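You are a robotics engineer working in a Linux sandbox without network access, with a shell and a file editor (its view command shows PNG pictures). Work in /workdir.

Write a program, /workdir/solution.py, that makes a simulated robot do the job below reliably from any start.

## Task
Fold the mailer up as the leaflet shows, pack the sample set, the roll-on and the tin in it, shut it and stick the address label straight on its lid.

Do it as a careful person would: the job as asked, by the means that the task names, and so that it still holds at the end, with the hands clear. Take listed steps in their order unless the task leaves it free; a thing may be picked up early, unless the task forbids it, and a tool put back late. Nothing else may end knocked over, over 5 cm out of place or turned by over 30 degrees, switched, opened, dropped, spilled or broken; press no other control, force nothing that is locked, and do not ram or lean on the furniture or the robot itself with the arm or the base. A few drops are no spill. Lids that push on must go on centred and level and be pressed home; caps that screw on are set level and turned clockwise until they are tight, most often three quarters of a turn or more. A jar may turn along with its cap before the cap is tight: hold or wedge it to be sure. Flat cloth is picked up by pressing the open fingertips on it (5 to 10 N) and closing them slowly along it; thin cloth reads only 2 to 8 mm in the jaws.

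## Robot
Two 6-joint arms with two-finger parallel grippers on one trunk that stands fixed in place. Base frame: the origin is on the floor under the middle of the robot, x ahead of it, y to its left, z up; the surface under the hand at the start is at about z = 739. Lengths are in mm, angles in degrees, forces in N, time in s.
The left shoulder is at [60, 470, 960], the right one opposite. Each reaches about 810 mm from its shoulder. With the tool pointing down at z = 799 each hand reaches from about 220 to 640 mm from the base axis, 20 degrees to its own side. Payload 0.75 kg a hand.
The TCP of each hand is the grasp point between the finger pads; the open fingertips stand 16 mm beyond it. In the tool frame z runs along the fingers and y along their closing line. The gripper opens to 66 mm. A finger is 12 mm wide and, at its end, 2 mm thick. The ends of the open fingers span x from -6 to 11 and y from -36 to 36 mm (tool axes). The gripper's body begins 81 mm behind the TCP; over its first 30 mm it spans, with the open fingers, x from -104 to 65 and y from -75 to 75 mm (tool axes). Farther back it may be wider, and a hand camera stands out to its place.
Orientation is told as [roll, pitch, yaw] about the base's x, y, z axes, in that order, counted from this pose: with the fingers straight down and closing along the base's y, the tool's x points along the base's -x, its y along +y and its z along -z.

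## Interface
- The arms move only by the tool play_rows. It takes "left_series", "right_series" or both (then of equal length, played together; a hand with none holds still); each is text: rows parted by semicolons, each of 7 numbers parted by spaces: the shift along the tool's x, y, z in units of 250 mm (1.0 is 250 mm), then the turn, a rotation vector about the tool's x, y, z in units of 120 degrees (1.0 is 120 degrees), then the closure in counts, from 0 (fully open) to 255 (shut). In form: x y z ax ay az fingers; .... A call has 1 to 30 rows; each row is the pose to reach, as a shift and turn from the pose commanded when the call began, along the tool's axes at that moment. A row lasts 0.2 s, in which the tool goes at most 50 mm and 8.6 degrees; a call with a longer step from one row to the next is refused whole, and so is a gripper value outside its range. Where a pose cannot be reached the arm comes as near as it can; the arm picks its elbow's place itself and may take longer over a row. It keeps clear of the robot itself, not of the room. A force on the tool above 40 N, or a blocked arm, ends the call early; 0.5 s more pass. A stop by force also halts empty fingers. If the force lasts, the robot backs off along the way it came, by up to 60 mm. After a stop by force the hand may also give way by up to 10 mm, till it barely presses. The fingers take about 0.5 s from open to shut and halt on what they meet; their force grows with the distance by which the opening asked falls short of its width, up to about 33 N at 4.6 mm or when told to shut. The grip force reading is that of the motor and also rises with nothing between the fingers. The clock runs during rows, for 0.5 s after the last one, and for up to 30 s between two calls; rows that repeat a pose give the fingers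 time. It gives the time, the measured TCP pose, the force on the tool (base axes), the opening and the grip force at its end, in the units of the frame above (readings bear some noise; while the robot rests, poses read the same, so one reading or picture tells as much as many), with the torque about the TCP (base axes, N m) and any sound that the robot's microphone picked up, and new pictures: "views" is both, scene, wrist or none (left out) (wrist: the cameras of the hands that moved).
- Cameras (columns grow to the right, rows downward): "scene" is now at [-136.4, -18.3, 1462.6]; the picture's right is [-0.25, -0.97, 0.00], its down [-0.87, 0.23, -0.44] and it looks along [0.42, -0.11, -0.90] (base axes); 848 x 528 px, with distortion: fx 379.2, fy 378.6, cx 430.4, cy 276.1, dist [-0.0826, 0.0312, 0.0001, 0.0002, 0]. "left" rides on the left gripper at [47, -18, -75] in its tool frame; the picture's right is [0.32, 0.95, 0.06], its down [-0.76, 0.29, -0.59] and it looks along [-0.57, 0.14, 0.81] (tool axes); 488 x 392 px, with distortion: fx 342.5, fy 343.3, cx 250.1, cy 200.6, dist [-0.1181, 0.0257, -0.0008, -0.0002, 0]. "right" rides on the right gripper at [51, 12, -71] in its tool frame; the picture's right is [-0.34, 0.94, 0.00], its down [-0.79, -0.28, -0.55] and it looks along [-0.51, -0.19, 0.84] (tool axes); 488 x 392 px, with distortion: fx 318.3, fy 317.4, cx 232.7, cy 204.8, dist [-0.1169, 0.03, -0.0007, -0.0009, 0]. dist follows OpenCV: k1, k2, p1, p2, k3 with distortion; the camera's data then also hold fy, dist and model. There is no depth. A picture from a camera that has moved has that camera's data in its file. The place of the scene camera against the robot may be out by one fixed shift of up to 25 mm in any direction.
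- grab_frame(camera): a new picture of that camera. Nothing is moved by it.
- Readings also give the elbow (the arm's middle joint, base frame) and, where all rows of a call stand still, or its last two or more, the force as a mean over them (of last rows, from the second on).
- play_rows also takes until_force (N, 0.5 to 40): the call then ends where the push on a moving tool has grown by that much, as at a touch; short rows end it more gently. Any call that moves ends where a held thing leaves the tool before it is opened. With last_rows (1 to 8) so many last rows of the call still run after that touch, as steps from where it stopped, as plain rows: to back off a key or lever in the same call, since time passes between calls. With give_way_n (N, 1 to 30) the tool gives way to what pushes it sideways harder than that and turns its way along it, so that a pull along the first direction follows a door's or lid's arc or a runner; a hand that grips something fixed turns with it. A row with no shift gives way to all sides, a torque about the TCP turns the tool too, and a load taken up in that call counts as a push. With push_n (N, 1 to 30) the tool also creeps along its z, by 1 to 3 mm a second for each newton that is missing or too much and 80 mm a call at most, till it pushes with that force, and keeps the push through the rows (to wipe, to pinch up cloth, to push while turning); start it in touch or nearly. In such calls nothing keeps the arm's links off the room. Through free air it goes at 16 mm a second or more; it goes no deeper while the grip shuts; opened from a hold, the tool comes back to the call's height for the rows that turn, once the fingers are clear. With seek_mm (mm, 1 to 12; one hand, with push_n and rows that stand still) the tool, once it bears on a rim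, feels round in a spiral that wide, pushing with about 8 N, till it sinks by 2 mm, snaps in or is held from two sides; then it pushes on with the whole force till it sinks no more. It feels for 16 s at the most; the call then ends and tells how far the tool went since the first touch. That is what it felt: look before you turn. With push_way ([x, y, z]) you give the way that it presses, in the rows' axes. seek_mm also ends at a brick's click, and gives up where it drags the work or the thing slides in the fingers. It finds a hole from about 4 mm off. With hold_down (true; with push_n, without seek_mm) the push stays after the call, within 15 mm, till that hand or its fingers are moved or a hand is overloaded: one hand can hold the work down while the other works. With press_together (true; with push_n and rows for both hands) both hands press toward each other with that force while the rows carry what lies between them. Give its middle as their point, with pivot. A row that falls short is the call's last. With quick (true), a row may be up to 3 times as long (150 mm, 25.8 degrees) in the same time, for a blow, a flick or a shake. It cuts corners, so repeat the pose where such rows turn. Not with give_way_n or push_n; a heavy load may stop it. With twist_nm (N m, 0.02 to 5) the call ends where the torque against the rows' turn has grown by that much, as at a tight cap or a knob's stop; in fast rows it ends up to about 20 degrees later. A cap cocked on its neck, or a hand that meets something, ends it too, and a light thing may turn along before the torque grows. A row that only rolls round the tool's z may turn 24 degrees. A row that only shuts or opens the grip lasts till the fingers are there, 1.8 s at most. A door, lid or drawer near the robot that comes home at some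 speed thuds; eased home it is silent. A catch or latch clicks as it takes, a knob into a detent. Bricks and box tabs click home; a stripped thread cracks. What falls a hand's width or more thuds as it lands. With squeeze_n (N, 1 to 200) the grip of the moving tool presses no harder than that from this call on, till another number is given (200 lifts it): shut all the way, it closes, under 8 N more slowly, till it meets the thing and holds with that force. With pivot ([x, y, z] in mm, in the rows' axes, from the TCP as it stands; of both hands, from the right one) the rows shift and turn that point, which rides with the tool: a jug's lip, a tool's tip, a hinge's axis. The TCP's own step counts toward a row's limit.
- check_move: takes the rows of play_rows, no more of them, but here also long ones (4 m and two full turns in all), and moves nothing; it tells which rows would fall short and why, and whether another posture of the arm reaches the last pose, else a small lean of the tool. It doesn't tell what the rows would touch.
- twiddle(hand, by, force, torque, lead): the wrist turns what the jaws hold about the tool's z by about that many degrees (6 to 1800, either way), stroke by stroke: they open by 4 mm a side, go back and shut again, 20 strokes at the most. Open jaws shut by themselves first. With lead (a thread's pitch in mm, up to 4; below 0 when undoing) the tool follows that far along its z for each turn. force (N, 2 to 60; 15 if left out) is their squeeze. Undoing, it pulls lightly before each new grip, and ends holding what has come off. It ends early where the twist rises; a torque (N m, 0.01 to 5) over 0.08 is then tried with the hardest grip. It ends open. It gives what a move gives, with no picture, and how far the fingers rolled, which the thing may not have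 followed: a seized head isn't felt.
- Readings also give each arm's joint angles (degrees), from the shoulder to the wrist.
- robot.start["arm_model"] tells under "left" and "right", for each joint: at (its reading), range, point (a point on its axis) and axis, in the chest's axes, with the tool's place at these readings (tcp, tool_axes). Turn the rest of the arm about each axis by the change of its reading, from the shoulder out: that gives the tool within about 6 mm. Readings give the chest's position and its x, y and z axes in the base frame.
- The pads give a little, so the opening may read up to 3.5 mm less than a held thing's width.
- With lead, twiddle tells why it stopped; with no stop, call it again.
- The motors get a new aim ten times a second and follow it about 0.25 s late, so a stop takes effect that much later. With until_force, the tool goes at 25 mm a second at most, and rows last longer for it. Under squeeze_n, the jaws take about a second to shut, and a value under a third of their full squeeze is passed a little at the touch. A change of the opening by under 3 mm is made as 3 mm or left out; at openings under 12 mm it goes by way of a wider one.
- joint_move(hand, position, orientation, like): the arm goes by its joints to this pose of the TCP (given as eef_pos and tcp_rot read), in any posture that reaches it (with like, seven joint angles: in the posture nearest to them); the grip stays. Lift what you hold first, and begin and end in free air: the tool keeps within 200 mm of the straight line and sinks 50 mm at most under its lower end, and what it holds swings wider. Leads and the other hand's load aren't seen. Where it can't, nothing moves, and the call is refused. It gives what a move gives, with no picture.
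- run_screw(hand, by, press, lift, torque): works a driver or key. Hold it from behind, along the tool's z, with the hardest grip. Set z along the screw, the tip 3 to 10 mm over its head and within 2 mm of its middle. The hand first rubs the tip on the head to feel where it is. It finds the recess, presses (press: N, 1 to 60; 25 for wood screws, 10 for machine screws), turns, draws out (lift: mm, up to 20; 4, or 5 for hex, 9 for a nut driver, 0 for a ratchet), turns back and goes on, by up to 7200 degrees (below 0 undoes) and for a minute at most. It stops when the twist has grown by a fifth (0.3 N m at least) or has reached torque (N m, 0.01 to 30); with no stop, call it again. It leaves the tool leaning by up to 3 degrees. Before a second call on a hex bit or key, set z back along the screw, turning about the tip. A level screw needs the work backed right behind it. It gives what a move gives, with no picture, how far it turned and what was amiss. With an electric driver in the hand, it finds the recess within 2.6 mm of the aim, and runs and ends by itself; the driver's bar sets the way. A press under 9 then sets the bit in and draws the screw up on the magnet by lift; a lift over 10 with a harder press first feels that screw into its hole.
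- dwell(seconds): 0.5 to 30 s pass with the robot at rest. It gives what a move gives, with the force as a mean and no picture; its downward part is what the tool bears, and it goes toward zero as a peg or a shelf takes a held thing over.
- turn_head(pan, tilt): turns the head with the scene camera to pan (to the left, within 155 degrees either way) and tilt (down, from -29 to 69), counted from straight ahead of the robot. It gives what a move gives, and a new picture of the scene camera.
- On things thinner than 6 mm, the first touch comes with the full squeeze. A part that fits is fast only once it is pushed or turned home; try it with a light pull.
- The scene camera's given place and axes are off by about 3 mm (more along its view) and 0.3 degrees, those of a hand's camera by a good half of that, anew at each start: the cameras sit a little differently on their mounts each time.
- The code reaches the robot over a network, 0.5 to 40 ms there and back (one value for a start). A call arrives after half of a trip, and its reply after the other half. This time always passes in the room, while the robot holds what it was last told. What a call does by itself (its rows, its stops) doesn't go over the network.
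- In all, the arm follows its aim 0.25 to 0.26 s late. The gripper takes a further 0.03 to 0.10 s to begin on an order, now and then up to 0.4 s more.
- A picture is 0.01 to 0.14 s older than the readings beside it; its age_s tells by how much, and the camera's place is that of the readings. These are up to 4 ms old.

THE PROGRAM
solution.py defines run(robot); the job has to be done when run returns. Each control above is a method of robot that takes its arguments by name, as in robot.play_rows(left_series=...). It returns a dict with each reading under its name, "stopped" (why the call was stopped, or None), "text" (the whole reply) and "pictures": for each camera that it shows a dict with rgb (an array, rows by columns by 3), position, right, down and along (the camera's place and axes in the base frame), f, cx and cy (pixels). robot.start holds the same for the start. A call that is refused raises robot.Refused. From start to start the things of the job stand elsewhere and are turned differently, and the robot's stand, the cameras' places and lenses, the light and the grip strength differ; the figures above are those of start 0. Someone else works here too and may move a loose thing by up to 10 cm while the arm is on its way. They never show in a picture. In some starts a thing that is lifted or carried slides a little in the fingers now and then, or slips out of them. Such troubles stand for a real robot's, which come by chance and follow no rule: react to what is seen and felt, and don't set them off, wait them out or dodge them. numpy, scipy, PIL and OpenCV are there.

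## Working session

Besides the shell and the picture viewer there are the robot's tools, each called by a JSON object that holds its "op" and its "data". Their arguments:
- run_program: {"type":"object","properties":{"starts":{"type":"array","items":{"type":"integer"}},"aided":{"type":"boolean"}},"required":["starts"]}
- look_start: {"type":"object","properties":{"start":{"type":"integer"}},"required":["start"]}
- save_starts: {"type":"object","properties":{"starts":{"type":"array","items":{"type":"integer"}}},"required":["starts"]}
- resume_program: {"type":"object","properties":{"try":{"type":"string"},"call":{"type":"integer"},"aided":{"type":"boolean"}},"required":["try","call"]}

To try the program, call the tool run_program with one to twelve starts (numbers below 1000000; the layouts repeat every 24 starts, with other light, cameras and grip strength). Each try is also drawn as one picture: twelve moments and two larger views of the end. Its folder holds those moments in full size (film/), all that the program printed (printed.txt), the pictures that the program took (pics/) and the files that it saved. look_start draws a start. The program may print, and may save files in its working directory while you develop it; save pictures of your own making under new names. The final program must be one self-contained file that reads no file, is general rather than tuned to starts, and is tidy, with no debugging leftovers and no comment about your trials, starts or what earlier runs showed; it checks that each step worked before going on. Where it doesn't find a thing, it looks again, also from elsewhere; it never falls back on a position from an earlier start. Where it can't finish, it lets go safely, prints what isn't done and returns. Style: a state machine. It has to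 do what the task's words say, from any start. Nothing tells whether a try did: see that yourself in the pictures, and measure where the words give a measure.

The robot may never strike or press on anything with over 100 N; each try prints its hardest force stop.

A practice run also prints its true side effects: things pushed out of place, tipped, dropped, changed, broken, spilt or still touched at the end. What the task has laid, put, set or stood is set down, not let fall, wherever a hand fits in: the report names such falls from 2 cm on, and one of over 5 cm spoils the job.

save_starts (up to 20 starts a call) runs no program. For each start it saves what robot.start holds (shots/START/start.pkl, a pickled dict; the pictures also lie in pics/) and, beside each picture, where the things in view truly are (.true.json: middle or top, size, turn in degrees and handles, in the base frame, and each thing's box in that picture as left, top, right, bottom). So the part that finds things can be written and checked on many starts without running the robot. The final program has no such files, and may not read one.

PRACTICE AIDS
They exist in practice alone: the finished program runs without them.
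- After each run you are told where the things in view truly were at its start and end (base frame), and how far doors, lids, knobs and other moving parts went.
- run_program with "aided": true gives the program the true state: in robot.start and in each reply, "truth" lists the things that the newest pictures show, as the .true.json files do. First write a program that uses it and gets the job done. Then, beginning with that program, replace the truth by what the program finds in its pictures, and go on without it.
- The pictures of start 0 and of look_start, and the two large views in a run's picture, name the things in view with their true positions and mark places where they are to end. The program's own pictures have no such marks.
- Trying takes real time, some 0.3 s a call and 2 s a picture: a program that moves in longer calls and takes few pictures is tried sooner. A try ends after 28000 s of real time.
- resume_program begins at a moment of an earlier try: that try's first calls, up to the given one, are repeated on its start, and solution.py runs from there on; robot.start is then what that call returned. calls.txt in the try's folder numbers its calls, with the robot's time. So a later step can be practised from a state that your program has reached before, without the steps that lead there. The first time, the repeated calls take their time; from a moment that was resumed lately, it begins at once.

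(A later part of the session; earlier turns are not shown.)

```bash
cd /workdir/dev && sed -n 1,260p src/60_hands.py
```

```text
# ---------------------------------------------------------------- handwork on the mailer

CREASE_STIFFNESS = 0.024
SETTING_TIME = 8
FULL_SQUEEZE = 200
HOLDING_FORCE = {Hold.BACK_WALL: 11, Hold.FRONT_WALL: 18}


def spring_force(name, fold, rest, radius):
    """About how hard a panel pushes back, at this distance from its crease."""
    return CREASE_STIFFNESS * PANELS[name].width * np.clip(fold - rest, 0, 8 + 0.4 * fold) / radius


def set_after(fold):
    """About where a crease comes to rest after it has been held at this fold."""
    return 0.68 * (fold - 19)


def on_face(mailer, name, point, axes, gap=0.0):
    """The shut fingertips against the outer face of a panel, at a point of the blank. The axes are in the mailer's frame."""
    frame, axes = mailer.frame(name), mailer.place[:3, :3] @ axes
    bulge = np.abs(frame[:3, 2] @ axes) @ (6, 2, 0)
    return fingertip_at(apply(frame, (*point, -bulge - gap)), axes)


def astride(way, frame, gap):
    """Keeps the leading fingertip of this way where it is, and opens the jaws till the other is behind a panel."""
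    axes, tip = way.pose[:3, :3], apply(way.pose, (0, 0, FINGERTIP))
    slope = axes[:, 1] @ frame[:3, 2]
    opening = np.clip((apply(inverse(frame), tip)[2] + gap) / abs(slope), 0, FULL_OPENING)
    return fingertip_at(tip, axes, opening, np.sign(slope)).pushing(way.push)


def pinching(mailer, name, point, spin, opening=0.0, skew=0.0):
    """The fingers on both faces of a panel, pointing at its crease, with their ends on a point of the blank."""
    axes = turn("z", skew) @ attitude(spin, 90, heading(PANELS[name].outward))
    return fingertip_at((*point, CARD / 2), axes, opening).carried(mailer.frame(name))


class Hands:
    """Comings, goings and holds of the hands. Ways are drawn up in the mailer's frame."""

    def __init__(self, rig, eyes):
        self.rig = rig
        self.arms = rig.arms
        self.eyes = eyes

    @property
    def mailer(self):
        return self.eyes.mailer

    def tip(self, point, axes, opening=0.0, finger=0):
        return fingertip_at(point, axes, opening, finger).carried(self.mailer.place)

    def reaching(self, side, point, spin):
        """Tool axes for a fingertip at this point of the table: leant toward the shoulder as far as the reach asks."""
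        back = self.arms[side].shoulder - point[:2]
        return attitude(spin, np.interp(np.linalg.norm(back), (540, 690), (0, 50)), heading(back))

    def station(self, side, way):
        """The same attitude at the hand's waiting place, where it has room to turn."""
        return Way(pose((350, np.clip(self.mailer.place[1, 3], -60, 60) + SIDES[side] * 280, 230), way.pose[:3, :3]), way.opening)

    def round_lid(self, side, way):
        """Out to the side from a way, from where the station can be reached without meeting the upright lid."""
        s, (_, y, z) = SIDES[side], way.pose[:3, 3]
        return way.shifted((0, s * max(0, 270 - s * (y - np.clip(self.mailer.place[1, 3], -60, 60))), max(0, 130 - z)))

    def prepare(self, side, *ways):
        if self.arms[side].hold:
            self.release(side)
        self.rig.swing(side, [self.station(side, ways[0]), *ways])

    def approach(self, side, plan, *loose):
        """Takes the hand to the first way of a plan (lists of ways), looks from there and draws the plan up afresh."""
        ways = sum(plan(), [])
        self.prepare(side, *ways)
        self.rig.move(side, ways[0])
        self.eyes.observe(side, *loose)
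        check(gap(plan()[0][0].pose, ways[0].pose)[0] < 50, "the mailer is no longer as it was")
        return plan()

    def leave(self, side, *ways, looking_at=None):
        """Follows these ways, looks how the folds that are named (with the angles hoped for) stand, and goes to the station."""
        if looking_at:
            self.rig.move(side, *ways)
            self.eyes.expect(looking_at)
            self.eyes.observe(side, *looking_at)
            ways = ways[-1:]
        self.rig.move(side, *ways, self.station(side, ways[-1]))

    def release(self, side):
        """Unloads a hand, opens it unless it only presses, and takes it away."""
        arm = self.arms[side]
        hold, arm.hold = arm.hold, None
        way = Way(arm.pose, arm.aim.opening)
        if gap(way.pose, self.station(side, way).pose)[0] < 30:
            return
        free = way if hold == Hold.PRESS else way.opened(max(way.opening, arm.opening + 16))
        self.rig.move(side, way, free, squeeze_n=FULL_SQUEEZE)
        clear = np.clip(200 - way.pose[2, 3], 0, 110)
        away = free.raised(clear) if way.pose[2, 2] < -0.75 else free.withdrawn(0.8 * clear)
        self.leave(side, away, self.round_lid(side, away))

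    def hold_down(self, side, point, axes, force, opening=0.0):
        way = self.tip(point, axes, opening)
        self.prepare(side, way.raised(110), way)
        self.touch_down({side: way}, force)
        self.arms[side].hold = Hold.PRESS

    def touch_down(self, ways, force, height=110):
        """Sets the fingertips down and presses from where they have come to rest."""
        self.rig.move_both({side: [*map(way.raised, (height, 12, 4, 1.5)), way.raised(1.5).pushing((0, 0, -5))] for side, way in ways.items()})
        self.rig.move_both({side: [Way(self.arms[side].pose, way.opening).pushing((0, 0, -force))] for side, way in ways.items()})

    def drag(self, sides, start, goal):
        """Slides what these hands press on or grip from one place on the table to another."""
        paths = {}
        for side in sides:
            ways = [self.arms[side].aim.carried(blend(start, goal, t) @ inverse(start)) for t in np.linspace(0, 1, 7)]
            paths[side] = [b.pushing((0, 0, -6) + 2.5 * unit(b.pose[:3, 3] - a.pose[:3, 3])) for a, b in zip(ways, ways[1:])]
        self.rig.move_both(paths, speed=50)


class Folding(Hands):
    """The motions that fold the mailer."""

    def slide_blank(self, goal):
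        """Slides the blank over the table with a fingertip of each hand."""
        holds = {}
        for side, s in SIDES.items():
            on_wall, on_ear = apply(self.mailer.place, [(30, s * 150, CARD), (100, s * 125, CARD)])
            point = on_wall if on_wall[0] > 290 else on_ear
            holds[side] = fingertip_at(point, self.reaching(side, point, heading(self.mailer.place[:3, 0])))
            self.prepare(side, holds[side], holds[side].carried(goal @ inverse(self.mailer.place)))
        self.touch_down(holds, 6)
        self.drag(SIDES, self.mailer.place, goal)
        self.eyes.mailer = self.mailer.moved(goal)
        self.rig.move_both({side: [arm.aim.raised(5), arm.aim.raised(100), self.station(side, arm.aim)] for side, arm in self.arms.items()})
        self.eyes.observe()

    def slide_held(self, side, goal):
        """Slides the mailer with the hand that holds it."""
        self.drag([side], self.mailer.place, goal)
        self.bear_down(side)
        self.eyes.mailer = self.mailer.moved(goal)
        self.eyes.observe()

    def flap_finger(self, name, along, spin, rake=0.0):
        """Gives the ways of the outer open finger at a flap's free edge: by fold, distance beyond the edge and lean."""
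        panel = PANELS[name]
        finger = int(np.sign(attitude(spin)[:, 1] @ panel.outward))

        def way(fold, beyond, lean=12, opening=FULL_OPENING):
            point = apply(panel.swing(fold), (*panel.point(along, panel.length + beyond), 0))
            return self.tip(point, attitude(spin, lean, heading(panel.outward)) @ turn("y", -rake), opening, finger)

        return way

    def crank_back_ear(self, far=50):
        """Lifts the flat left back ear off the table by friction on its free edge, so that it keeps a slight fold."""
        name = "left back ear"
        finger, arm = self.flap_finger(name, 76, 0), self.arms["left"]

        def inward(fold):
            return unit(finger(fold, 0).pose[:3, 3] - finger(fold, 1).pose[:3, 3])

        self.approach("left", lambda: [[finger(0, 8).raised(110), finger(0, 8)]])
        self.rig.move("left", *map(finger(0, 8).raised, (60, 10, 3)), finger(0, 8).raised(1).pushing((0, 0, -4)))
        table = 1 + arm.lag[2]
        against = finger(0, -4).raised(table)
        self.rig.move("left", finger(0, 8).raised(table), against, against, against.pushing(3 * inward(0)), speed=15)
        shift = arm.pose[:3, 3] - finger(0, 0).pose[:3, 3]
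        self.rig.move("left", *(finger(fold, 0).shifted(shift).pushing(10 * inward(fold)) for fold in (0, 0, *steps(0, far, 9))), speed=100)
        self.rig.move("left", finger(far, 12), finger(25, 14), speed=100)
        self.leave("left", arm.aim.raised(80), looking_at={name: 18})

    def lift_back_wall(self, far=80):
        """Slips a finger under the cranked left back ear, pinches the ear and lifts the back wall by it."""
        wall, ear = "back wall", "left back ear"
        finger = self.flap_finger(ear, 102, 0, 8)

        def grip(fold, bend, lifting):
            mailer = self.mailer.folded({wall: fold, ear: bend})
            force = lifting * spring_force(wall, fold, 0, 90) * mailer.frame(wall)[:3, 2]
            return pinching(mailer, ear, (106, 122), 0, 0, -22).pushing(force)

        def plan():
            rest = self.mailer.folds[wall] * (self.mailer.folds[wall] > 4)
            swing = self.mailer.place @ PANELS[wall].swing(rest) @ inverse(self.mailer.place)
            under = [finger(fold, beyond, 40).carried(swing) for fold, beyond in ((8, 14), (5, 6), (5, -7), (17, -14), (32, -22), (48, -28))]
            return ([under[0].raised(90), *under], [grip(fold, 51 - (fold - rest) / 3, True) for fold in steps(rest, far, 6)],
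                    [grip(fold, 28, False) for fold in steps(far - 6, far - 38, 10)])

        under, lift, lower = self.approach("left", plan)
        self.rig.move("left", *under[:2])
        self.rig.move("left", *under[1:], lift[0].opened(8), lift[0], speed=50)
        self.rig.move("left", *lift, speed=80)
        self.rig.wait(SETTING_TIME)
        self.rig.move("left", *lower, lower[-1].opened(20), speed=80)
        self.leave("left", lower[-1].opened(20).withdrawn(70), looking_at={wall: set_after(far), ear: 27})

    def lift_front_wall(self, far=58):
        """Rocks the blank by its back wall, so that a finger gets under the front wall, and bends that wall up."""
        name, axes = "front wall", attitude(90, 18, 90)
        finger = self.flap_finger(name, 25, 90, 20)

        def rocking(degrees):
            point = apply(PANELS["back wall"].swing(self.mailer.folds["back wall"] - degrees), (118, 50, CARD + 2))
            return self.tip(point, axes, FULL_OPENING, -1)

        def under(fold, force):
            return finger(fold, -11, 18).pushing(force * self.mailer.place[:3, :3] @ (cos(fold / 2), 0, sin(fold / 2)))

        self.approach("right", lambda: [[finger(11, 9, 18).raised(110), finger(11, 9, 18)]])
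        self.approach("left", lambda: [[rocking(0).shifted((-40, 60, 70)), rocking(0)]], "back wall")
        self.rig.move("right", finger(11, 9, 18))
        self.rig.move("left", rocking(-20), rocking(0), rocking(13), speed=60)
        self.rig.move("right", under(11, 0), speed=40)
        self.rig.move("left", rocking(0), rocking(-10), speed=25)
        floor = self.tip((28, 50, CARD + 2), axes)
        self.rig.move_both({"left": [floor.raised(40), floor.raised(12), floor, floor.pushing((0, 0, -10)), floor.pushing((0, 0, -20))],
                            "right": [*(under(11, force) for force in (0, 0, 1.5, 3)), *(under(fold, 3.5) for fold in steps(11, far, 6))]}, 80)
        self.arms["left"].hold = Hold.PRESS
        self.rig.wait(SETTING_TIME / 2)
        self.leave("right", under(30, 0), finger(15, 9, 18), finger(15, 9, 18).raised(90), looking_at={name: set_after(far)})

    def fold_front_wall(self, far):
        name = "front wall"
        finger = self.flap_finger(name, 25, 90, 20)

        def over(fold, rest):
            beyond, lean = (np.interp(fold, (rest - 6, rest + 25, rest + 60, 160), values) for values in ((-1, -6, -12, -12), (13, 15, 20, 35)))
            force = spring_force(name, fold, 0, 71 + beyond) * self.mailer.folded({name: max(fold, 60)}).frame(name)[:3, 2]
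            return finger(fold, beyond, lean, np.interp(fold, (60, 110), (66, 30))).pushing(force)

        def plan():
            rest = self.mailer.folds[name]
            start = finger(rest - 8, 8, 13)
            return [start.raised(110), start], [over(fold, rest) for fold in steps(rest - 8, far, 6)]

        down, ways = self.approach("right", plan)
        self.rig.move("right", *down)
        self.rig.move("right", *ways, speed=80)
        self.rig.wait(SETTING_TIME)
        back = [finger(fold, -12, 25, 30) for fold in steps(far, 75, 10)]
        self.leave("right", *back, back[-1].raised(70), looking_at={name: set_after(far - 5), "right front ear": -11, "left front ear": -11})

    def behind_back_wall(self, fold, gap=0.0):
        """The left hand's jaws round the back wall's edge, with the rear finger on the wall."""
        axes = turn("x", np.interp(fold, (28, 70), (25, 0))) @ turn("z", np.interp(fold, (28, 90), (-11, -18))) @ attitude(0, 90, 90)
        along, depth, opening = (np.interp(fold, (45, 85), values) for values in ((116, 121), (12, 28), (50, 14)))
        return fingertip_at((along, 95 - depth, -gap), axes, opening, 1).carried(self.mailer.folded({"back wall": fold}).frame("back wall"))

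    def hold_back_wall(self, upright=92):
        """Raises the back wall with a finger of the left hand behind it, and shuts the jaws on it."""
        def plan():
            rest = self.mailer.folds["back wall"]
            start, folds = self.behind_back_wall(rest, 6), steps(rest, upright, 6)
            return [start.withdrawn(90), start], [way.pushing(-spring_force("back wall", fold, rest, 57) * way.pose[:3, 1])
```

```bash
cd /workdir/dev && sed -n 260,470p src/60_hands.py
```

```text
            return [start.withdrawn(90), start], [way.pushing(-spring_force("back wall", fold, rest, 57) * way.pose[:3, 1])
                                                  for fold, way in zip(folds, map(self.behind_back_wall, folds))]

        near, lift = self.approach("left", plan, "back wall")
        shut = Way(lift[-1].pose @ pose((0, (lift[-1].opening - CARD) / 2, 0)), 0, lift[-1].push)
        self.rig.move("left", *near)
        self.rig.move("left", *lift, shut, shut, speed=80)
        self.arms["left"].hold = Hold.BACK_WALL
        self.bear_down("left")
        self.eyes.expect({"back wall": 90, "left back ear": 4})

    def release_back_wall(self):
        """Lowers the back wall, which nothing else holds up yet, till it rests."""
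        rest = self.behind_back_wall(set_after(90), 8)
        self.arms["left"].hold = None
        self.rig.move("left", *map(self.behind_back_wall, steps(90, set_after(90), 6)), rest, speed=80)
        self.leave("left", rest.withdrawn(90), looking_at={"back wall": set_after(90)})

    def hold_front_wall(self):
        def grip(fold, opening):
            return pinching(self.mailer.folded({"front wall": fold}), "front wall", (-104, -50), 90, opening, 22)

        def plan():
            near = grip(self.mailer.folds["front wall"], 26)
            return [near.withdrawn(90), near], [grip(89, 12), grip(89, 0), grip(89, 0)]

        near, shut = self.approach("right", plan)
        self.rig.move("right", *near, *shut)
        self.arms["right"].hold = Hold.FRONT_WALL
        self.bear_down("right")

    def bear_down(self, side):
        """Presses the mailer on the table by the wall that this hand grips."""
        arm = self.arms[side]
        if arm.opening < CARD / 4:
            arm.hold = None
            raise Trouble(f"the {side} hand has no hold of the wall")
        self.rig.move(side, Way(arm.pose).pushing((0, 0, -HOLDING_FORCE[arm.hold])))

    def roll_in(self, side, name, along, far):
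        """One finger folds a back ear or a wing in while the other comes to back the upright panel that it hangs on."""
        s = SIDES[side]

        def way(fold, gap=0.0):
            mailer, radius = self.mailer.folded({name: fold}), np.interp(fold, (20, 60, 120), (44, 40, 32))
            spin, lean, toward = (np.interp(fold, (0, 90), values) for values in ((-66, -84), (54, 63), (62, 84)))
            force = spring_force(name, fold, self.mailer.folds[name], radius) * mailer.frame(name)[:3, 2] * (gap == 0)
            wall = mailer.frame(PANELS[name].parent)
            force -= min(0, force @ wall[:3, 2]) * wall[:3, 2]
            leading = on_face(mailer, name, PANELS[name].point(along, radius), attitude(s * spin, lean, s * toward), gap)
            return astride(leading.pushing(force), wall, np.interp(fold, (30, 80, 110, 135), (0, 9, 9, 0)) + gap)

        def plan():
            rest = self.mailer.folds[name]
            return [way(rest, 10).withdrawn(60), way(rest, 10)], [way(fold) for fold in steps(rest, far, 7)]

        near, over = self.approach(side, plan, name)
        self.rig.move(side, *near)
        self.rig.move(side, *over, speed=80)
        self.rig.wait(SETTING_TIME)
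        self.leave(side, way(120, 4), way(100, 4), way(90, 10), way(90, 10).withdrawn(80), looking_at={name: set_after(far - 4)})

    def roll_back_ear(self, side, far):
        self.roll_in(side, side + " back ear", 104, far)

    def roll_wing(self, side, far):
        self.roll_in(side, side + " lid wing", 198, far)

    def twist(self, side, name, point, spin, skew, far):
        """Takes a flap by its faces, turns it well over, and lets go where it will come to rest."""
        def grip(fold, opening=0.0):
            rest, wall = self.mailer.folds[name], self.mailer.folds["front wall"]
            mailer = self.mailer.folded({name: fold, "front wall": np.interp(fold, (rest, rest + 30), (wall, min(wall, 88)))})
            return pinching(mailer, name, point, spin, opening, skew)

        def plan():
            rest = self.mailer.folds[name]
            return [grip(rest, 32).withdrawn(75), grip(rest, 32)], [grip(fold) for fold in steps(rest, far, 6.5)]

        near, over = self.approach(side, plan, name)
        self.rig.move(side, *near, over[0], *over)
        self.rig.wait(SETTING_TIME)
        back = min(far - 35, 90)
        free = grip(back - 6, 28)
        self.leave(side, *map(grip, steps(far, back, 6.5)), free, free.withdrawn(80), looking_at={name: set_after(far - 4)})

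    def twist_front_ear(self, side, far):
        self.twist(side, side + " front ear", (-107, SIDES[side] * 133), 0, SIDES[side] * 104, far)

    def twist_wing(self, side, far):
        self.twist(side, side + " lid wing", (203, SIDES[side] * 131), 0, SIDES[side] * -48, far)

    def twist_tuck(self, far):
        self.twist("right", "tuck flap", (284, -66), 90, -70, far)

    def side_finger(self, side, finger, v, z, lean, opening):
        """A fingertip (the inner one +1, the outer one -1) at a side wall, the jaws closing across the wall."""
        s = SIDES[side]
        rake = np.interp(v, (100, 200), (0, 6)) + np.interp(lean, (0, 25), (-11, 0))
        return self.tip((-35, s * v, z), attitude(180, lean, s * 90) @ turn("y", rake), opening, s * finger)

    def raise_side(self, side, tilt=5):
        """The other hand tilts the mailer, so that a finger gets under this side wall and bends it up and over."""
        holder, outer, inner = self.arms[OTHER[side]], side + " outer wall", side + " inner wall"

        def finger(v, z, lean=35):
            return self.side_finger(side, -1, v, z, lean, FULL_OPENING)

        def under(fold, gap=0.0):
            """From 90 degrees on, the outer wall stands and the rest bends over its top."""
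            v, z = 71 * vec(cos(min(fold, 90)), sin(min(fold, 90))) + 58 * vec(cos(fold), sin(fold)) + (98.3, 1.5)
            return finger(v + (1.5 + gap) * sin(fold), z - (1.5 + gap) * cos(fold))

        self.approach(side, lambda: [[finger(260, 120, 25), finger(260, 8, 25), under(90), under(185)]])
        level, edge = holder.aim, self.mailer.place @ spot(0, -SIDES[side] * 99)
        self.rig.move(side, finger(260, 8, 25))
        self.rig.move(holder.side, level.carried(edge @ pose(axes=turn("x", SIDES[side] * tilt)) @ inverse(edge)).pushing((0, 0, -2)), speed=10)
        self.rig.move(side, finger(241, 6, 27), finger(235, 25, 30), speed=50)
        self.rig.move(holder.side, level, speed=10)
        self.rig.move(side, *map(under, steps(22, 185, 12)), speed=90)
        self.rig.wait(SETTING_TIME)
        self.rig.move(side, *map(under, steps(175, 130, 15)), finger(125, 122), finger(170, 105), finger(215, 125))
        self.eyes.expect({outer: set_after(90), side + " wall top": 0, inner: set_after(90)})
        self.eyes.observe(side, outer, inner, outer)

    def roll_side(self, side, goal, steep=69):
        """Rolls a raised side wall up over the ears, creases its top and rolls on; half way, the mailer is slid to the goal."""
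        def riding(lean, share=1.0):
            depth, slack, inward = (np.interp(lean, (0, steep), values) for values in ((20, 7), (0, 3.5), (0, 9)))
            way = self.side_finger(side, 1, 90.5 - depth * sin(lean), 74 - depth * cos(lean), lean, (9.3 + slack + depth * sin(lean)) / cos(lean))
            return way.pushing(share * self.mailer.place[:3, :3] @ (0, -SIDES[side] * inward, -np.interp(lean, (0, 50), (8, 21))))

        up = [self.side_finger(side, 1, *key) for key in
              ((225, 140, 42, 0), (225, 36, 42, 0), (180, 40, 42, 0), (163, 62, 50, 15), (135, 83, 60, 35), (100, 92, 68, 55), (86, 86, steep, 58))]
        if self.arms[side].room(self.arms[side].q, [self.arms[side].aim, *up, riding(0)]) < 1:
            self.prepare(side, *up, riding(0))
        self.rig.move(side, *up[:2])
        self.rig.move(side, *up[1:], *(riding(steep, share) for share in steps(0, 1, 0.125)), speed=70)
        self.rig.wait(SETTING_TIME)
        self.rig.move(side, *map(riding, steps(steep, 35, 9)), riding(35, 0.4), speed=70)
        if gap(self.mailer.place, goal)[0] > 20:
            self.drag(SIDES, self.mailer.place, goal)
            self.bear_down(OTHER[side])
            self.eyes.mailer = self.mailer.moved(goal)
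        self.rig.move(side, *map(riding, steps(35, 0, 9)), speed=70)
        self.eyes.expect({f"{side} {name}": 90 for name in ("outer wall", "wall top", "front ear", "back ear")} | {side + " inner wall": 65})
        self.eyes.observe()

    def latch_side(self, side):
        """Squeezes the inner wall's foot out to its slots and presses the wall down till the tabs click in."""
        arm, clicks = self.arms[side], self.rig.clicks

        def clamp(z, opening):
            return self.side_finger(side, -1, 99.8, z, 0, opening)

        self.rig.move(side, clamp(60, 22), clamp(40, 30), clamp(12, 38), speed=50)
        self.rig.move(side, clamp(13, 20), clamp(15, 9), clamp(16, 9).opened(0), speed=15)
        self.rig.wait(SETTING_TIME / 2)
        self.rig.move(side, clamp(15, 11).opened(16), clamp(35, 11).opened(16), speed=40)
        for squeeze in (15, 10, 7):
            self.rig.move(side, clamp(35, 11).opened(16), clamp(35, 9).opened(0), squeeze_n=squeeze)
            for force in (20, 28):
                self.rig.move(side, Way(arm.pose).pushing((0, 0, -force)), speed=40)
            if self.rig.clicks > clicks:
                self.rig.wait(SETTING_TIME)
                break
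            self.rig.move(side, Way(arm.pose), Way(arm.pose, 16), squeeze_n=FULL_SQUEEZE)
        self.rig.move(side, Way(arm.pose), Way(arm.pose, 26), squeeze_n=FULL_SQUEEZE)
        self.eyes.expect({side + " wall top": 84})
        above = arm.aim.raised(60)
        self.leave(side, above, above.shifted((-35, 0, 50)), looking_at={side + " outer wall": 90, side + " inner wall": 96})

    def hold_wall_top(self, side):
        s = SIDES[side]
        self.hold_down(side, (-30, s * 89.5, 78), attitude(-s * 90, 35, s * 90), 16, 30)

    def shut_lid(self):
        """With one finger on the tuck flap and one behind the lid, leads the flap in behind the front wall; then presses the lid."""
        def axes(lid):
            return turn("y", np.interp(lid, (0, 55), (0, -20))) @ attitude(90, 40, -90)

        def fork(lid, tuck, gap=0.0):
            mailer = self.mailer.folded({"lid": max(lid, self.mailer.folds["lid"]), "tuck flap": tuck})
            leading = on_face(mailer, "tuck flap", (284, -35), axes(mailer.folds["lid"]), gap)
            return astride(leading, mailer.frame("lid"), np.interp(tuck, (70, 100), (8, 1)) + gap)

        def pressing(lid):
            way = on_face(self.mailer.folded({"lid": lid}), "lid", (208, -35), axes(lid))
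            return Way(way.pose @ pose((0, FULL_OPENING / 2, 0)), FULL_OPENING)

        def plan():
            lid, tuck, level = self.mailer.folds["lid"], self.mailer.folds["tuck flap"], 180 - self.mailer.folds["back wall"]
            press = [pressing(fold) for fold in steps(max(lid - 5, level - 22), level + 1, 5)]
            if tucked_in:
                return [press[0].raised(70), press[0]], press
            keys = np.array([(lid, tuck), (20, max(tuck, 85)), (40, 106), (level - 38, 112), (level - 24, 108)])
            above = fork(lid, tuck, 10)
            return ([above.withdrawn(60).shifted((0, -80, 0)), above.withdrawn(50), above],
                    [fork(*(a + (b - a) * t)) for a, b in zip(keys, keys[1:]) for t in (0.25, 0.5, 0.75, 1)] + press)

        tucked_in = self.mailer.folds["lid"] > 64 and self.mailer.tucked_in()
        near, ways = self.approach("right", plan)
        self.rig.move("right", *near)
        self.rig.move("right", *ways, ways[-1].pushing((0, 0, -8 if tucked_in else -4)), speed=60)
        self.rig.wait(SETTING_TIME)
        self.eyes.expect({"tuck flap": 90, "left lid wing": 90, "right lid wing": 90})
        self.leave("right", ways[-1].raised(70), looking_at={"lid": 91, "tuck flap": 89})
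```

```bash
cd /workdir/dev && cat src/70_carrying.py src/80_job.py
```

```text
# ---------------------------------------------------------------- the goods and the label

TABLE = Grid((190, -200), (700, 460), 4)
GOODS_SQUEEZE = 12
PACKING_RAKES = (15, 21, 9)
PARKING_RAKES = (20, 10, 30, 0, -15)
LABEL_SPOT = (2, -17)


def room_around(polygons):
    """How far (mm) each cell of the table is from the nearest of these outlines."""
    return np.minimum(cv2.distanceTransform(1 - TABLE.cover(polygons), cv2.DIST_L2, 5) * TABLE.step, 99)


def room_for(solid, yaw, room):
    """The least room under the solid, for each cell of the table on which it might be set."""
    footprint = Grid((-64, -64), (65, 65), TABLE.step).cover([replace(solid, place=spot(0, 0, yaw)).corners()])
    return cv2.erode(np.float32(room), footprint)


def swept(outlines, *places):
    """The outlines at many stages of a slide through these places."""
    return [apply(blend(a, b, t), np.insert(outline, 2, 0, 1))
            for a, b in zip(places, places[1:]) for t in np.linspace(0, 1, 12) for outline in outlines]


class Carrying(Hands):
    """The left hand's work with the goods."""

    def plan_parking(self, needed, wanted):
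        """The moves that get all goods out of the room that is needed now and, if they can, out of that wanted later."""
        points, needed, wanted = TABLE.points(), room_around(needed), room_around(wanted)
        awkward = (np.interp(points[..., 0], (266, 274, 500, 540), (9000, 70, 20, 0))
                   + np.interp(apply(inverse(self.eyes.table_edge), points)[..., 1], (-50, -33, -29), (0, 30, 9000)))
        to_leaflet = -15 - apply(inverse(self.eyes.leaflet), points)[..., 1]

        def in_the_way(solid):
            under = TABLE.cover([solid.corners()]) > 0
            return 9000 * (needed[under].min(initial=99) < 7) + 1500 * (wanted[under].min(initial=99) < 7)

        def spots(solid, others):
            room = np.minimum.reduce([needed, room_around(other.corners() for other in others) - 4, to_leaflet])
            for yaw, least_x in ((90, 0), (125, 0), (130, 592)):
                reach = np.linalg.norm(TABLE.xy + 60 * vec(cos(yaw), sin(yaw)) - self.arms["left"].shoulder, axis=-1)
                cost = (100 + awkward + 9000 * (points[..., 0] < least_x) + np.interp(reach, (450, 560, 572, 580), (0, 80, 300, 9000))
                        + np.interp(room_for(solid, yaw, room), (0, 7, 14, 30), (9000, 900, 30, 0))
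                        + np.interp(room_for(solid, yaw, wanted), (8, 14), (1500, 0)))
                if cost.min() < 9000:
                    yield cost.min(), spot(*TABLE.xy.reshape(-1, 2)[cost.argmin()], yaw)

        def plans(waiting, parked):
            yield sum(map(in_the_way, waiting.values())), []
            for name, solid in waiting.items():
                rest = {key: other for key, other in waiting.items() if key != name}
                for cost, place in spots(solid, [*rest.values(), *parked]):
                    more, moves = cheapest(plans(rest, [*parked, replace(solid, place=place)]))
                    yield cost + more, [(name, place), *moves]

        return cheapest(plans(self.eyes.goods, []))[1]

    def clearance(self, way, *but):
        """How far (mm) the hand stays from the things round it."""
        gaps = []
        for name, (frame, low, high) in self.eyes.obstacles().items():
            points = apply(inverse(frame) @ way.pose, hand_points(way.opening))
            gaps.append(99 if name in but else np.linalg.norm(points - np.clip(points, low, high), axis=1).min())
        return min(gaps)

    def grasp(self, solid, rake):
        axes = attitude() @ turn("y", rake)
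        return fingertip_at((0, 0, 3 + 6 * abs(sin(rake))), axes, min(solid.size[1] + 16, FULL_OPENING)).carried(solid.place)

    def viewpoint(self, way):
        """Back from a way and tipped, so that the hand's camera sees all that will lie between the fingers."""
        return Way(way.pose @ pose((0, 0, -160), turn("y", 12)) @ pose((0, 0, 75)), FULL_OPENING)

    def choose_grasp(self, name, solid, rakes, onward):
        """The solid turned the way round, and the rake, with which it can be taken and carried along the onward ways."""
        options = []
        for yaw, (rank, rake) in itertools.product(range(0, 360, 20 if solid.round else 180), enumerate(rakes)):
            turned = replace(solid, place=solid.place @ spot(0, 0, yaw))
            way = self.grasp(turned, rake)
            clearance = min(self.clearance(way, name), self.clearance(self.viewpoint(way), name))
            if clearance > 2:
                options.append((rank + abs(wrap(heading(turned.place[:3, 0]) - 110)) / 30 - min(clearance, 12), turned, rake))
        for _, turned, rake in sorted(options, key=lambda option: option[0])[:12]:
            way = self.grasp(turned, rake)
            if self.arms["left"].can_follow([self.station("left", way), self.viewpoint(way), way, *onward(turned, rake)]):
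                return turned, rake
        return None, None

    def come_over(self, way, *then):
        """Takes the hand from its station to a way, round the mailer's upright lid."""
        self.prepare("left", self.round_lid(way), way, *then)
        self.rig.move("left", self.round_lid(way), way)

    def round_lid(self, way):
        x, y, z = way.pose[:3, 3]
        return way.shifted((0, max(0, self.mailer.place[1, 3] + 270 - y), max(0, 130 - z)))

    def look_closely(self, name):
        """Finds one of the goods with the left hand's camera, or else with the scene camera. Tells if it lay as expected."""
        expected = self.eyes.goods[name]
        middle = expected.place[:2, 3]
        found = self.eyes.search(expected, self.eyes.picture("left"), Grid(middle - 70, middle + 71, 2))
        if not found:
            self.leave("left", self.round_lid(self.arms["left"].aim))
        self.eyes.goods[name] = found or self.eyes.seek(name, expected, GOODS_AREA, "left")
        return found

    def draw_nearer(self, name, rakes, onward):
        """Slides one of the goods with the fingertips to where it can be grasped."""
        solid, arm = self.eyes.goods[name], self.arms["left"]
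        start = solid.place[:3, 3]
        low = [corners for corners in self.mailer.corners() if corners[:, 2].min() < 20]
        room = room_around(low + [other.corners() for key, other in self.eyes.goods.items() if key != name])
        toward = heading(arm.shoulder - start[:2])
        for distance, swerve in itertools.product(range(30, 181, 25), (0, -25, 25, -50, 50, -90, 90, -135, 135, 180)):
            goal = spot(distance * cos(toward + swerve), distance * sin(toward + swerve)) @ solid.place
            short = replace(solid, place=blend(solid.place, goal, 1 - 12 / distance))
            if (room[TABLE.cover(swept([solid.outline], solid.place, goal)[4:]) > 0].min(initial=99) > 2
                    and apply(inverse(self.eyes.table_edge), goal[:3, 3])[1] < -35 and self.choose_grasp(name, short, rakes, onward)[0]):
                behind = start - 9 * unit(goal[:3, 3] - start)
                way = fingertip_at(behind + (0, 0, solid.height + 2), self.reaching("left", behind, toward + 180))
                self.come_over(way.raised(110), way, way.carried(goal @ inverse(solid.place)))
                self.touch_down({"left": way}, 6)
                self.drag(["left"], solid.place, goal)
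                self.leave("left", arm.aim.raised(5), arm.aim.raised(60), self.round_lid(arm.aim.raised(60)))
                self.eyes.goods[name] = self.eyes.seek(name, solid, GOODS_AREA, "left")
                return
        raise Trouble(f"the {name} lies where it cannot be grasped")

    def carry(self, name, rakes, onward):
        """Picks one of the goods up and carries it along the onward ways, the last of which sets it down."""
        arm = self.arms["left"]
        if not self.choose_grasp(name, self.eyes.goods[name], rakes, onward)[0]:
            self.draw_nearer(name, rakes, onward)
        solid, rake = self.choose_grasp(name, self.eyes.goods[name], rakes, onward)
        check(solid, f"the {name} is still out of grasp")
        self.come_over(self.viewpoint(self.grasp(solid, rake)), self.grasp(solid, rake), *onward(solid, rake))
        seen = self.look_closely(name)
        check(seen, f"the {name} has been moved")
        yaw = heading(solid.place[:3, 0])
        solid = replace(seen, place=spot(*seen.place[:2, 3], yaw + (not seen.round) * wrap(heading(seen.place[:3, 0]) - yaw, 180)))
        way, path = self.grasp(solid, rake), [way.opened(0) for way in onward(solid, rake)]
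        self.rig.move("left", way.raised(30))
        self.rig.move("left", way.raised(8), way, speed=60)
        check(arm.lag[2] < 6, f"the fingers do not pass the {name}")
        self.rig.move("left", way.opened(0), squeeze_n=GOODS_SQUEEZE)
        check(abs(arm.opening - solid.size[1]) < 7, f"the {name} is not between the fingers")
        width = arm.opening
        self.rig.move("left", *path[:-2], speed=120)
        self.rig.move("left", *path[-2:], speed=50)
        held = arm.opening > width - 6
        self.rig.move("left", path[-1].opened(width + 9), squeeze_n=FULL_SQUEEZE)
        check(held, f"the {name} has slipped out of the fingers")

    def park(self, name, place):
        def onward(solid, rake):
            there = self.grasp(replace(solid, place=place), rake)
            return [self.grasp(solid, rake).raised(35), there.raised(35), there.raised(8), there.raised(-1)]

        self.carry(name, PARKING_RAKES, onward)
        self.eyes.goods[name] = replace(self.eyes.goods[name], place=place)
        way = self.arms["left"].aim
        self.rig.move("left", way.raised(30), self.viewpoint(way))
        if self.look_closely(name):
            self.leave("left", self.round_lid(self.viewpoint(way)))

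    def pack(self, name):
        """Lays one of the goods in the mailer. The first is pushed to the left, the second to the right, the last goes between."""
        widths = [solid.size[1] for solid in self.eyes.packed.values()]
        side = (1, -1, 0)[len(widths)]
        lane = 24 * side if side else (widths[1] - widths[0]) / 2

        def inside(way, u, v, z):
            return way.shifted(self.mailer.place[:3, :3] @ (u, v - lane, z))

        def onward(solid, rake):
            lifted = self.grasp(solid, rake).raised(35)
            there = self.grasp(replace(solid, place=self.mailer.place @ spot(0, lane, 180)), rake).raised(CARD)
            return [lifted, self.round_lid(lifted), inside(there, -15, 260, 100), inside(there, -8, lane, 100), *map(there.raised, (85, 8, -1))]

        self.carry(name, PACKING_RAKES, onward)
        solid, way = self.eyes.goods.pop(name), self.arms["left"].aim
        shut, width = way.opened(0), solid.size[1]
        self.eyes.packed[name] = replace(solid, place=pose((0, side * (82 - width / 2) if side else lane, CARD)))
        if side:
            behind = lane - side * (width / 2 + 10)
            self.rig.move("left", way.raised(25), *(inside(shut, 0, behind, z) for z in (25, 25, 3)), speed=80)
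            self.rig.move("left", inside(shut, 0, side * (77 - width), 3), inside(shut, 0, side * (66 - width), 5), speed=40)
        over = inside(way.opened(30), -5, 0, 130)
        self.rig.move("left", self.arms["left"].aim.raised(25), over)
        self.eyes.observe("left")
        self.leave("left", over.shifted((-10, 150, 20)))


class Labelling(Hands):
    """Takes the label off its feeder and sticks it on the lid."""

    def laying(self, u, z, opening=0.0):
        return self.tip((LABEL_SPOT[0] + u, LABEL_SPOT[1], z), attitude(-90, 62, 180), opening)

    def dabbing(self, u, v=0):
        return self.tip((LABEL_SPOT[0] + u, LABEL_SPOT[1] + v, 73), attitude(-90, 30, 90))

    def peel(self):
        def at_label(x, z, opening=0.0):
            return fingertip_at((x, 0, self.eyes.label.height + z), attitude(-90, 65, 180), opening).carried(self.eyes.label.place)

        self.prepare("right", at_label(-55, 60, 24), at_label(-55, 3), at_label(-29, 0))
        self.rig.move("right", at_label(-55, 60, 24))
        self.eyes.picture("right")
        self.rig.move("right", at_label(-55, 4, 24), at_label(-29, 3, 24), speed=80)
        self.eyes.picture("right")
        self.rig.move("right", *(at_label(-29, 4, opening) for opening in (12, 6, 0, 0)))
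        self.arms["right"].hold = Hold.LABEL
        self.rig.move("right", at_label(-39, 6), at_label(-49, 20), speed=30)
        self.rig.move("right", at_label(-55, 70), speed=50)
        self.eyes.picture("right")

    def stick(self):
        arm = self.arms["right"]
        down = [self.laying(u, z) for u, z in ((-20, 150), (-20, 115), (-23, 98), (-26, 88), (-28, 79))]
        self.prepare("left", self.dabbing(25).withdrawn(90), self.dabbing(25))
        self.rig.move("left", self.dabbing(25).withdrawn(90))
        if arm.room(arm.q, [arm.aim, *down]) < 2:
            self.rig.swing("right", [self.station("right", down[0]), *down])
        self.rig.move("right", *down[:2])
        self.eyes.observe("right")
        self.eyes.picture("left")
        self.rig.move("right", *down[2:], speed=30)
        self.dab(25)
        self.rig.move("right", self.laying(-28, 80, 6), self.laying(-28, 82, 14), self.laying(-28, 82, 14))
        arm.hold = None
        self.rig.move("right", self.laying(-45, 82, 14), speed=20)
        self.leave("right", self.laying(-45, 150, 14))
        for u in (0, -27):
            self.rig.move("left", self.arms["left"].aim.raised(12))
            self.dab(u)
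        self.leave("left", self.dabbing(-27).raised(12), self.dabbing(0).withdrawn(110), looking_at=["lid"])

    def dab(self, u):
        way = self.dabbing(u)
        self.rig.move("left", way.raised(11), way.raised(3), way, way.pushing((0, 0, -5)), speed=80)
# ---------------------------------------------------------------- the job

State = Enum("State", "MEASURE SURVEY LAY_OUT START_BACK_WALL MOVE_UP START_FRONT_WALL FOLD_FRONT_WALL "
                      "FOLD_RIGHT_EARS ROLL_RIGHT_SIDE FOLD_LEFT_EARS ROLL_LEFT_SIDE PACK FOLD_LID_FLAPS SHUT "
                      "PEEL_LABEL STICK_LABEL DONE GIVE_UP")
TRIES = 4
LEFT_SIDE_PLACE = spot(385, -10)
PACKING_PLACE = spot(372, -6)


class Job:
    """The state machine. Each state's method does what is still missing of its step, checks it and names the next state."""

    def __init__(self, rig, eyes):
        self.rig, self.eyes = rig, eyes
        self.folding, self.carrying, self.labelling = (work(rig, eyes) for work in (Folding, Carrying, Labelling))
        self.state = State.MEASURE
        self.failures = Counter()

    def run(self):
        while self.state not in (State.DONE, State.GIVE_UP):
            self.step()

    def step(self):
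        try:
            self.state = getattr(self, self.state.name.lower())()
        except Trouble as trouble:
            print(f"{self.state.name}: {trouble}")
            self.failures[self.state] += 1
            if self.failures[self.state] >= TRIES:
                self.state = State.GIVE_UP
            self.recover()

    def recover(self):
        for side, arm in self.rig.arms.items():
            if not arm.hold or self.state == State.GIVE_UP:
                try:
                    self.folding.release(side)
                except Trouble as trouble:
                    print(f"letting go: {trouble}")

    def fold(self, name):
        return self.eyes.mailer.folds[name]

    def check_fold(self, name, least, most=180):
        check(least <= self.fold(name) <= most, f"the {name} stands at {self.fold(name):.0f} degrees")

    def lies_at(self, place, distance=14, angle=5):
        return np.all(np.less(gap(self.eyes.mailer.place, place), (distance, angle)))

    def places(self):
        """Where the mailer is to lie while it is flat, while its walls are raised, and while its right side is rolled."""
        feeder = replace(LABEL, size=vec(142, 120), place=self.eyes.label.place @ spot(31, 0)).edges()[0]
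        edge = self.eyes.table_edge[1, 3]
        flat = spot(min(305, -apply(inverse(self.eyes.leaflet), (322, -65, 0))[1]), min(-65, max(edge - 340, feeder[:, 1].max() + 160)))
        beside_feeder = (feeder[:, 1] + np.interp(feeder[:, 0], (385, 420), (375, 295))).max()
        return flat, spot(395, min(40, edge - 175)), spot(398, max(40, beside_feeder))

    def slide(self, place):
        for _ in range(3):
            if not self.lies_at(place):
                self.folding.slide_blank(place)
        check(self.lies_at(place), "the blank has not followed the fingers")

    def measure(self):
        for side in SIDES:
            self.eyes.clear_view(side)
        self.eyes.find_blank()
        self.eyes.calibrate_arms()
        return State.SURVEY

    def survey(self):
        self.eyes.survey_table()
        return State.LAY_OUT

    def lay_out(self):
        """Parks the goods, one at a time, and slides the blank square in front of the robot."""
        flat, *later = self.places()
        blank = [panel.outline for panel in PANELS.values()]
        low_parts = [rectangle(225, 330) - (17, 0), rectangle(120, 500)]
        wanted = swept(blank + [rectangle(70, 400) + (95, 0)], flat, flat) + swept(low_parts, flat, *later, LEFT_SIDE_PLACE)
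        square = self.lies_at(flat)
        moves = self.carrying.plan_parking(wanted if square else swept(blank, self.eyes.mailer.place, flat), wanted)
        if moves:
            self.carrying.park(*moves[0])
        elif square:
            return State.START_BACK_WALL
        else:
            self.slide(flat)
        return State.LAY_OUT

    def start_back_wall(self):
        if self.fold("left back ear") < 9:
            self.folding.hold_down("right", (48, -20, CARD), attitude(-90), 26)
            self.folding.crank({"left": "left back ear"}, 76, 50, 10)
            self.check_fold("left back ear", 9)
        self.folding.hold_down("right", (-10, -20, CARD), attitude(-90), 20)
        self.folding.lift_back_wall()
        self.check_fold("back wall", 30)
        return State.MOVE_UP

    def move_up(self):
        self.slide(self.places()[1])
        return State.START_FRONT_WALL

    def start_front_wall(self):
        self.folding.lift_front_wall()
        self.check_fold("front wall", 14)
        return State.FOLD_FRONT_WALL

    def fold_front_wall(self):
        self.folding.hold_down("left", (-5, 162, CARD), attitude(90, 18, 90), 20, FULL_OPENING)
        self.folding.fold_front_wall(152)
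        self.check_fold("front wall", 78, 102)
        return State.FOLD_RIGHT_EARS

    def hold_back_wall(self):
        if self.rig.arms["left"].hold != Hold.GRIP:
            self.folding.hold_down("right", (-22, -55, CARD), attitude(-90), 20)
            self.folding.hold_back_wall()
            self.folding.release("right")
            self.folding.slide_held("left", self.places()[2])

    def fold_ears(self, side):
        for end, motion in (("back", self.folding.roll_back_ear), ("front", self.folding.twist_front_ear)):
            if self.fold(f"{side} {end} ear") < 68:
                motion(side, 155)
                self.check_fold(f"{side} {end} ear", 68)

    def roll_side(self, side):
        clicks = self.rig.clicks
        self.folding.raise_side(side)
        self.check_fold(side + " outer wall", 12)
        self.folding.roll_side(side, LEFT_SIDE_PLACE)
        self.folding.latch_side(side)
        self.eyes.observe()
        check(self.rig.clicks >= clicks + 2, "the tabs have not clicked in")

    def fold_right_ears(self):
        self.hold_back_wall()
        self.fold_ears("right")
        return State.ROLL_RIGHT_SIDE

    def roll_right_side(self):
        self.roll_side("right")
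        return State.FOLD_LEFT_EARS

    def fold_left_ears(self):
        if not self.rig.arms["right"].hold:
            self.folding.hold_front_wall()
        self.fold_ears("left")
        return State.ROLL_LEFT_SIDE

    def roll_left_side(self):
        self.roll_side("left")
        if not self.lies_at(PACKING_PLACE, 20):
            self.folding.slide_held("right", PACKING_PLACE)
        self.folding.release("right")
        return State.PACK

    def pack(self):
        def effort(name):
            solid = self.eyes.goods[name]
            graspable = self.carrying.choose_grasp(name, solid, PACKING_RAKES, lambda *_: [])[0]
            return not graspable, np.linalg.norm(solid.place[:2, 3] - self.rig.arms["left"].shoulder)

        self.eyes.observe()
        self.carrying.pack(min(self.eyes.goods, key=effort))
        return State.PACK if self.eyes.goods else State.FOLD_LID_FLAPS

    def fold_lid_flaps(self):
        for side in SIDES:
            if self.fold(side + " lid wing") < 65:
                self.folding.hold_wall_top(OTHER[side])
                self.folding.twist_wing(side, 134)
                self.check_fold(side + " lid wing", 65)
            self.folding.roll_wing(side, 160)
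        self.folding.twist_tuck(100)
        self.check_fold("tuck flap", 40)
        return State.SHUT

    def shut(self):
        self.folding.shut_lid()
        self.folding.release("left")
        self.eyes.observe()
        self.check_fold("lid", 84)
        return State.PEEL_LABEL

    def peel_label(self):
        self.labelling.peel()
        return State.STICK_LABEL

    def stick_label(self):
        self.labelling.stick()
        return State.DONE


def run(robot):
    rig = Rig(robot)
    Job(rig, Eyes(rig)).run()
```

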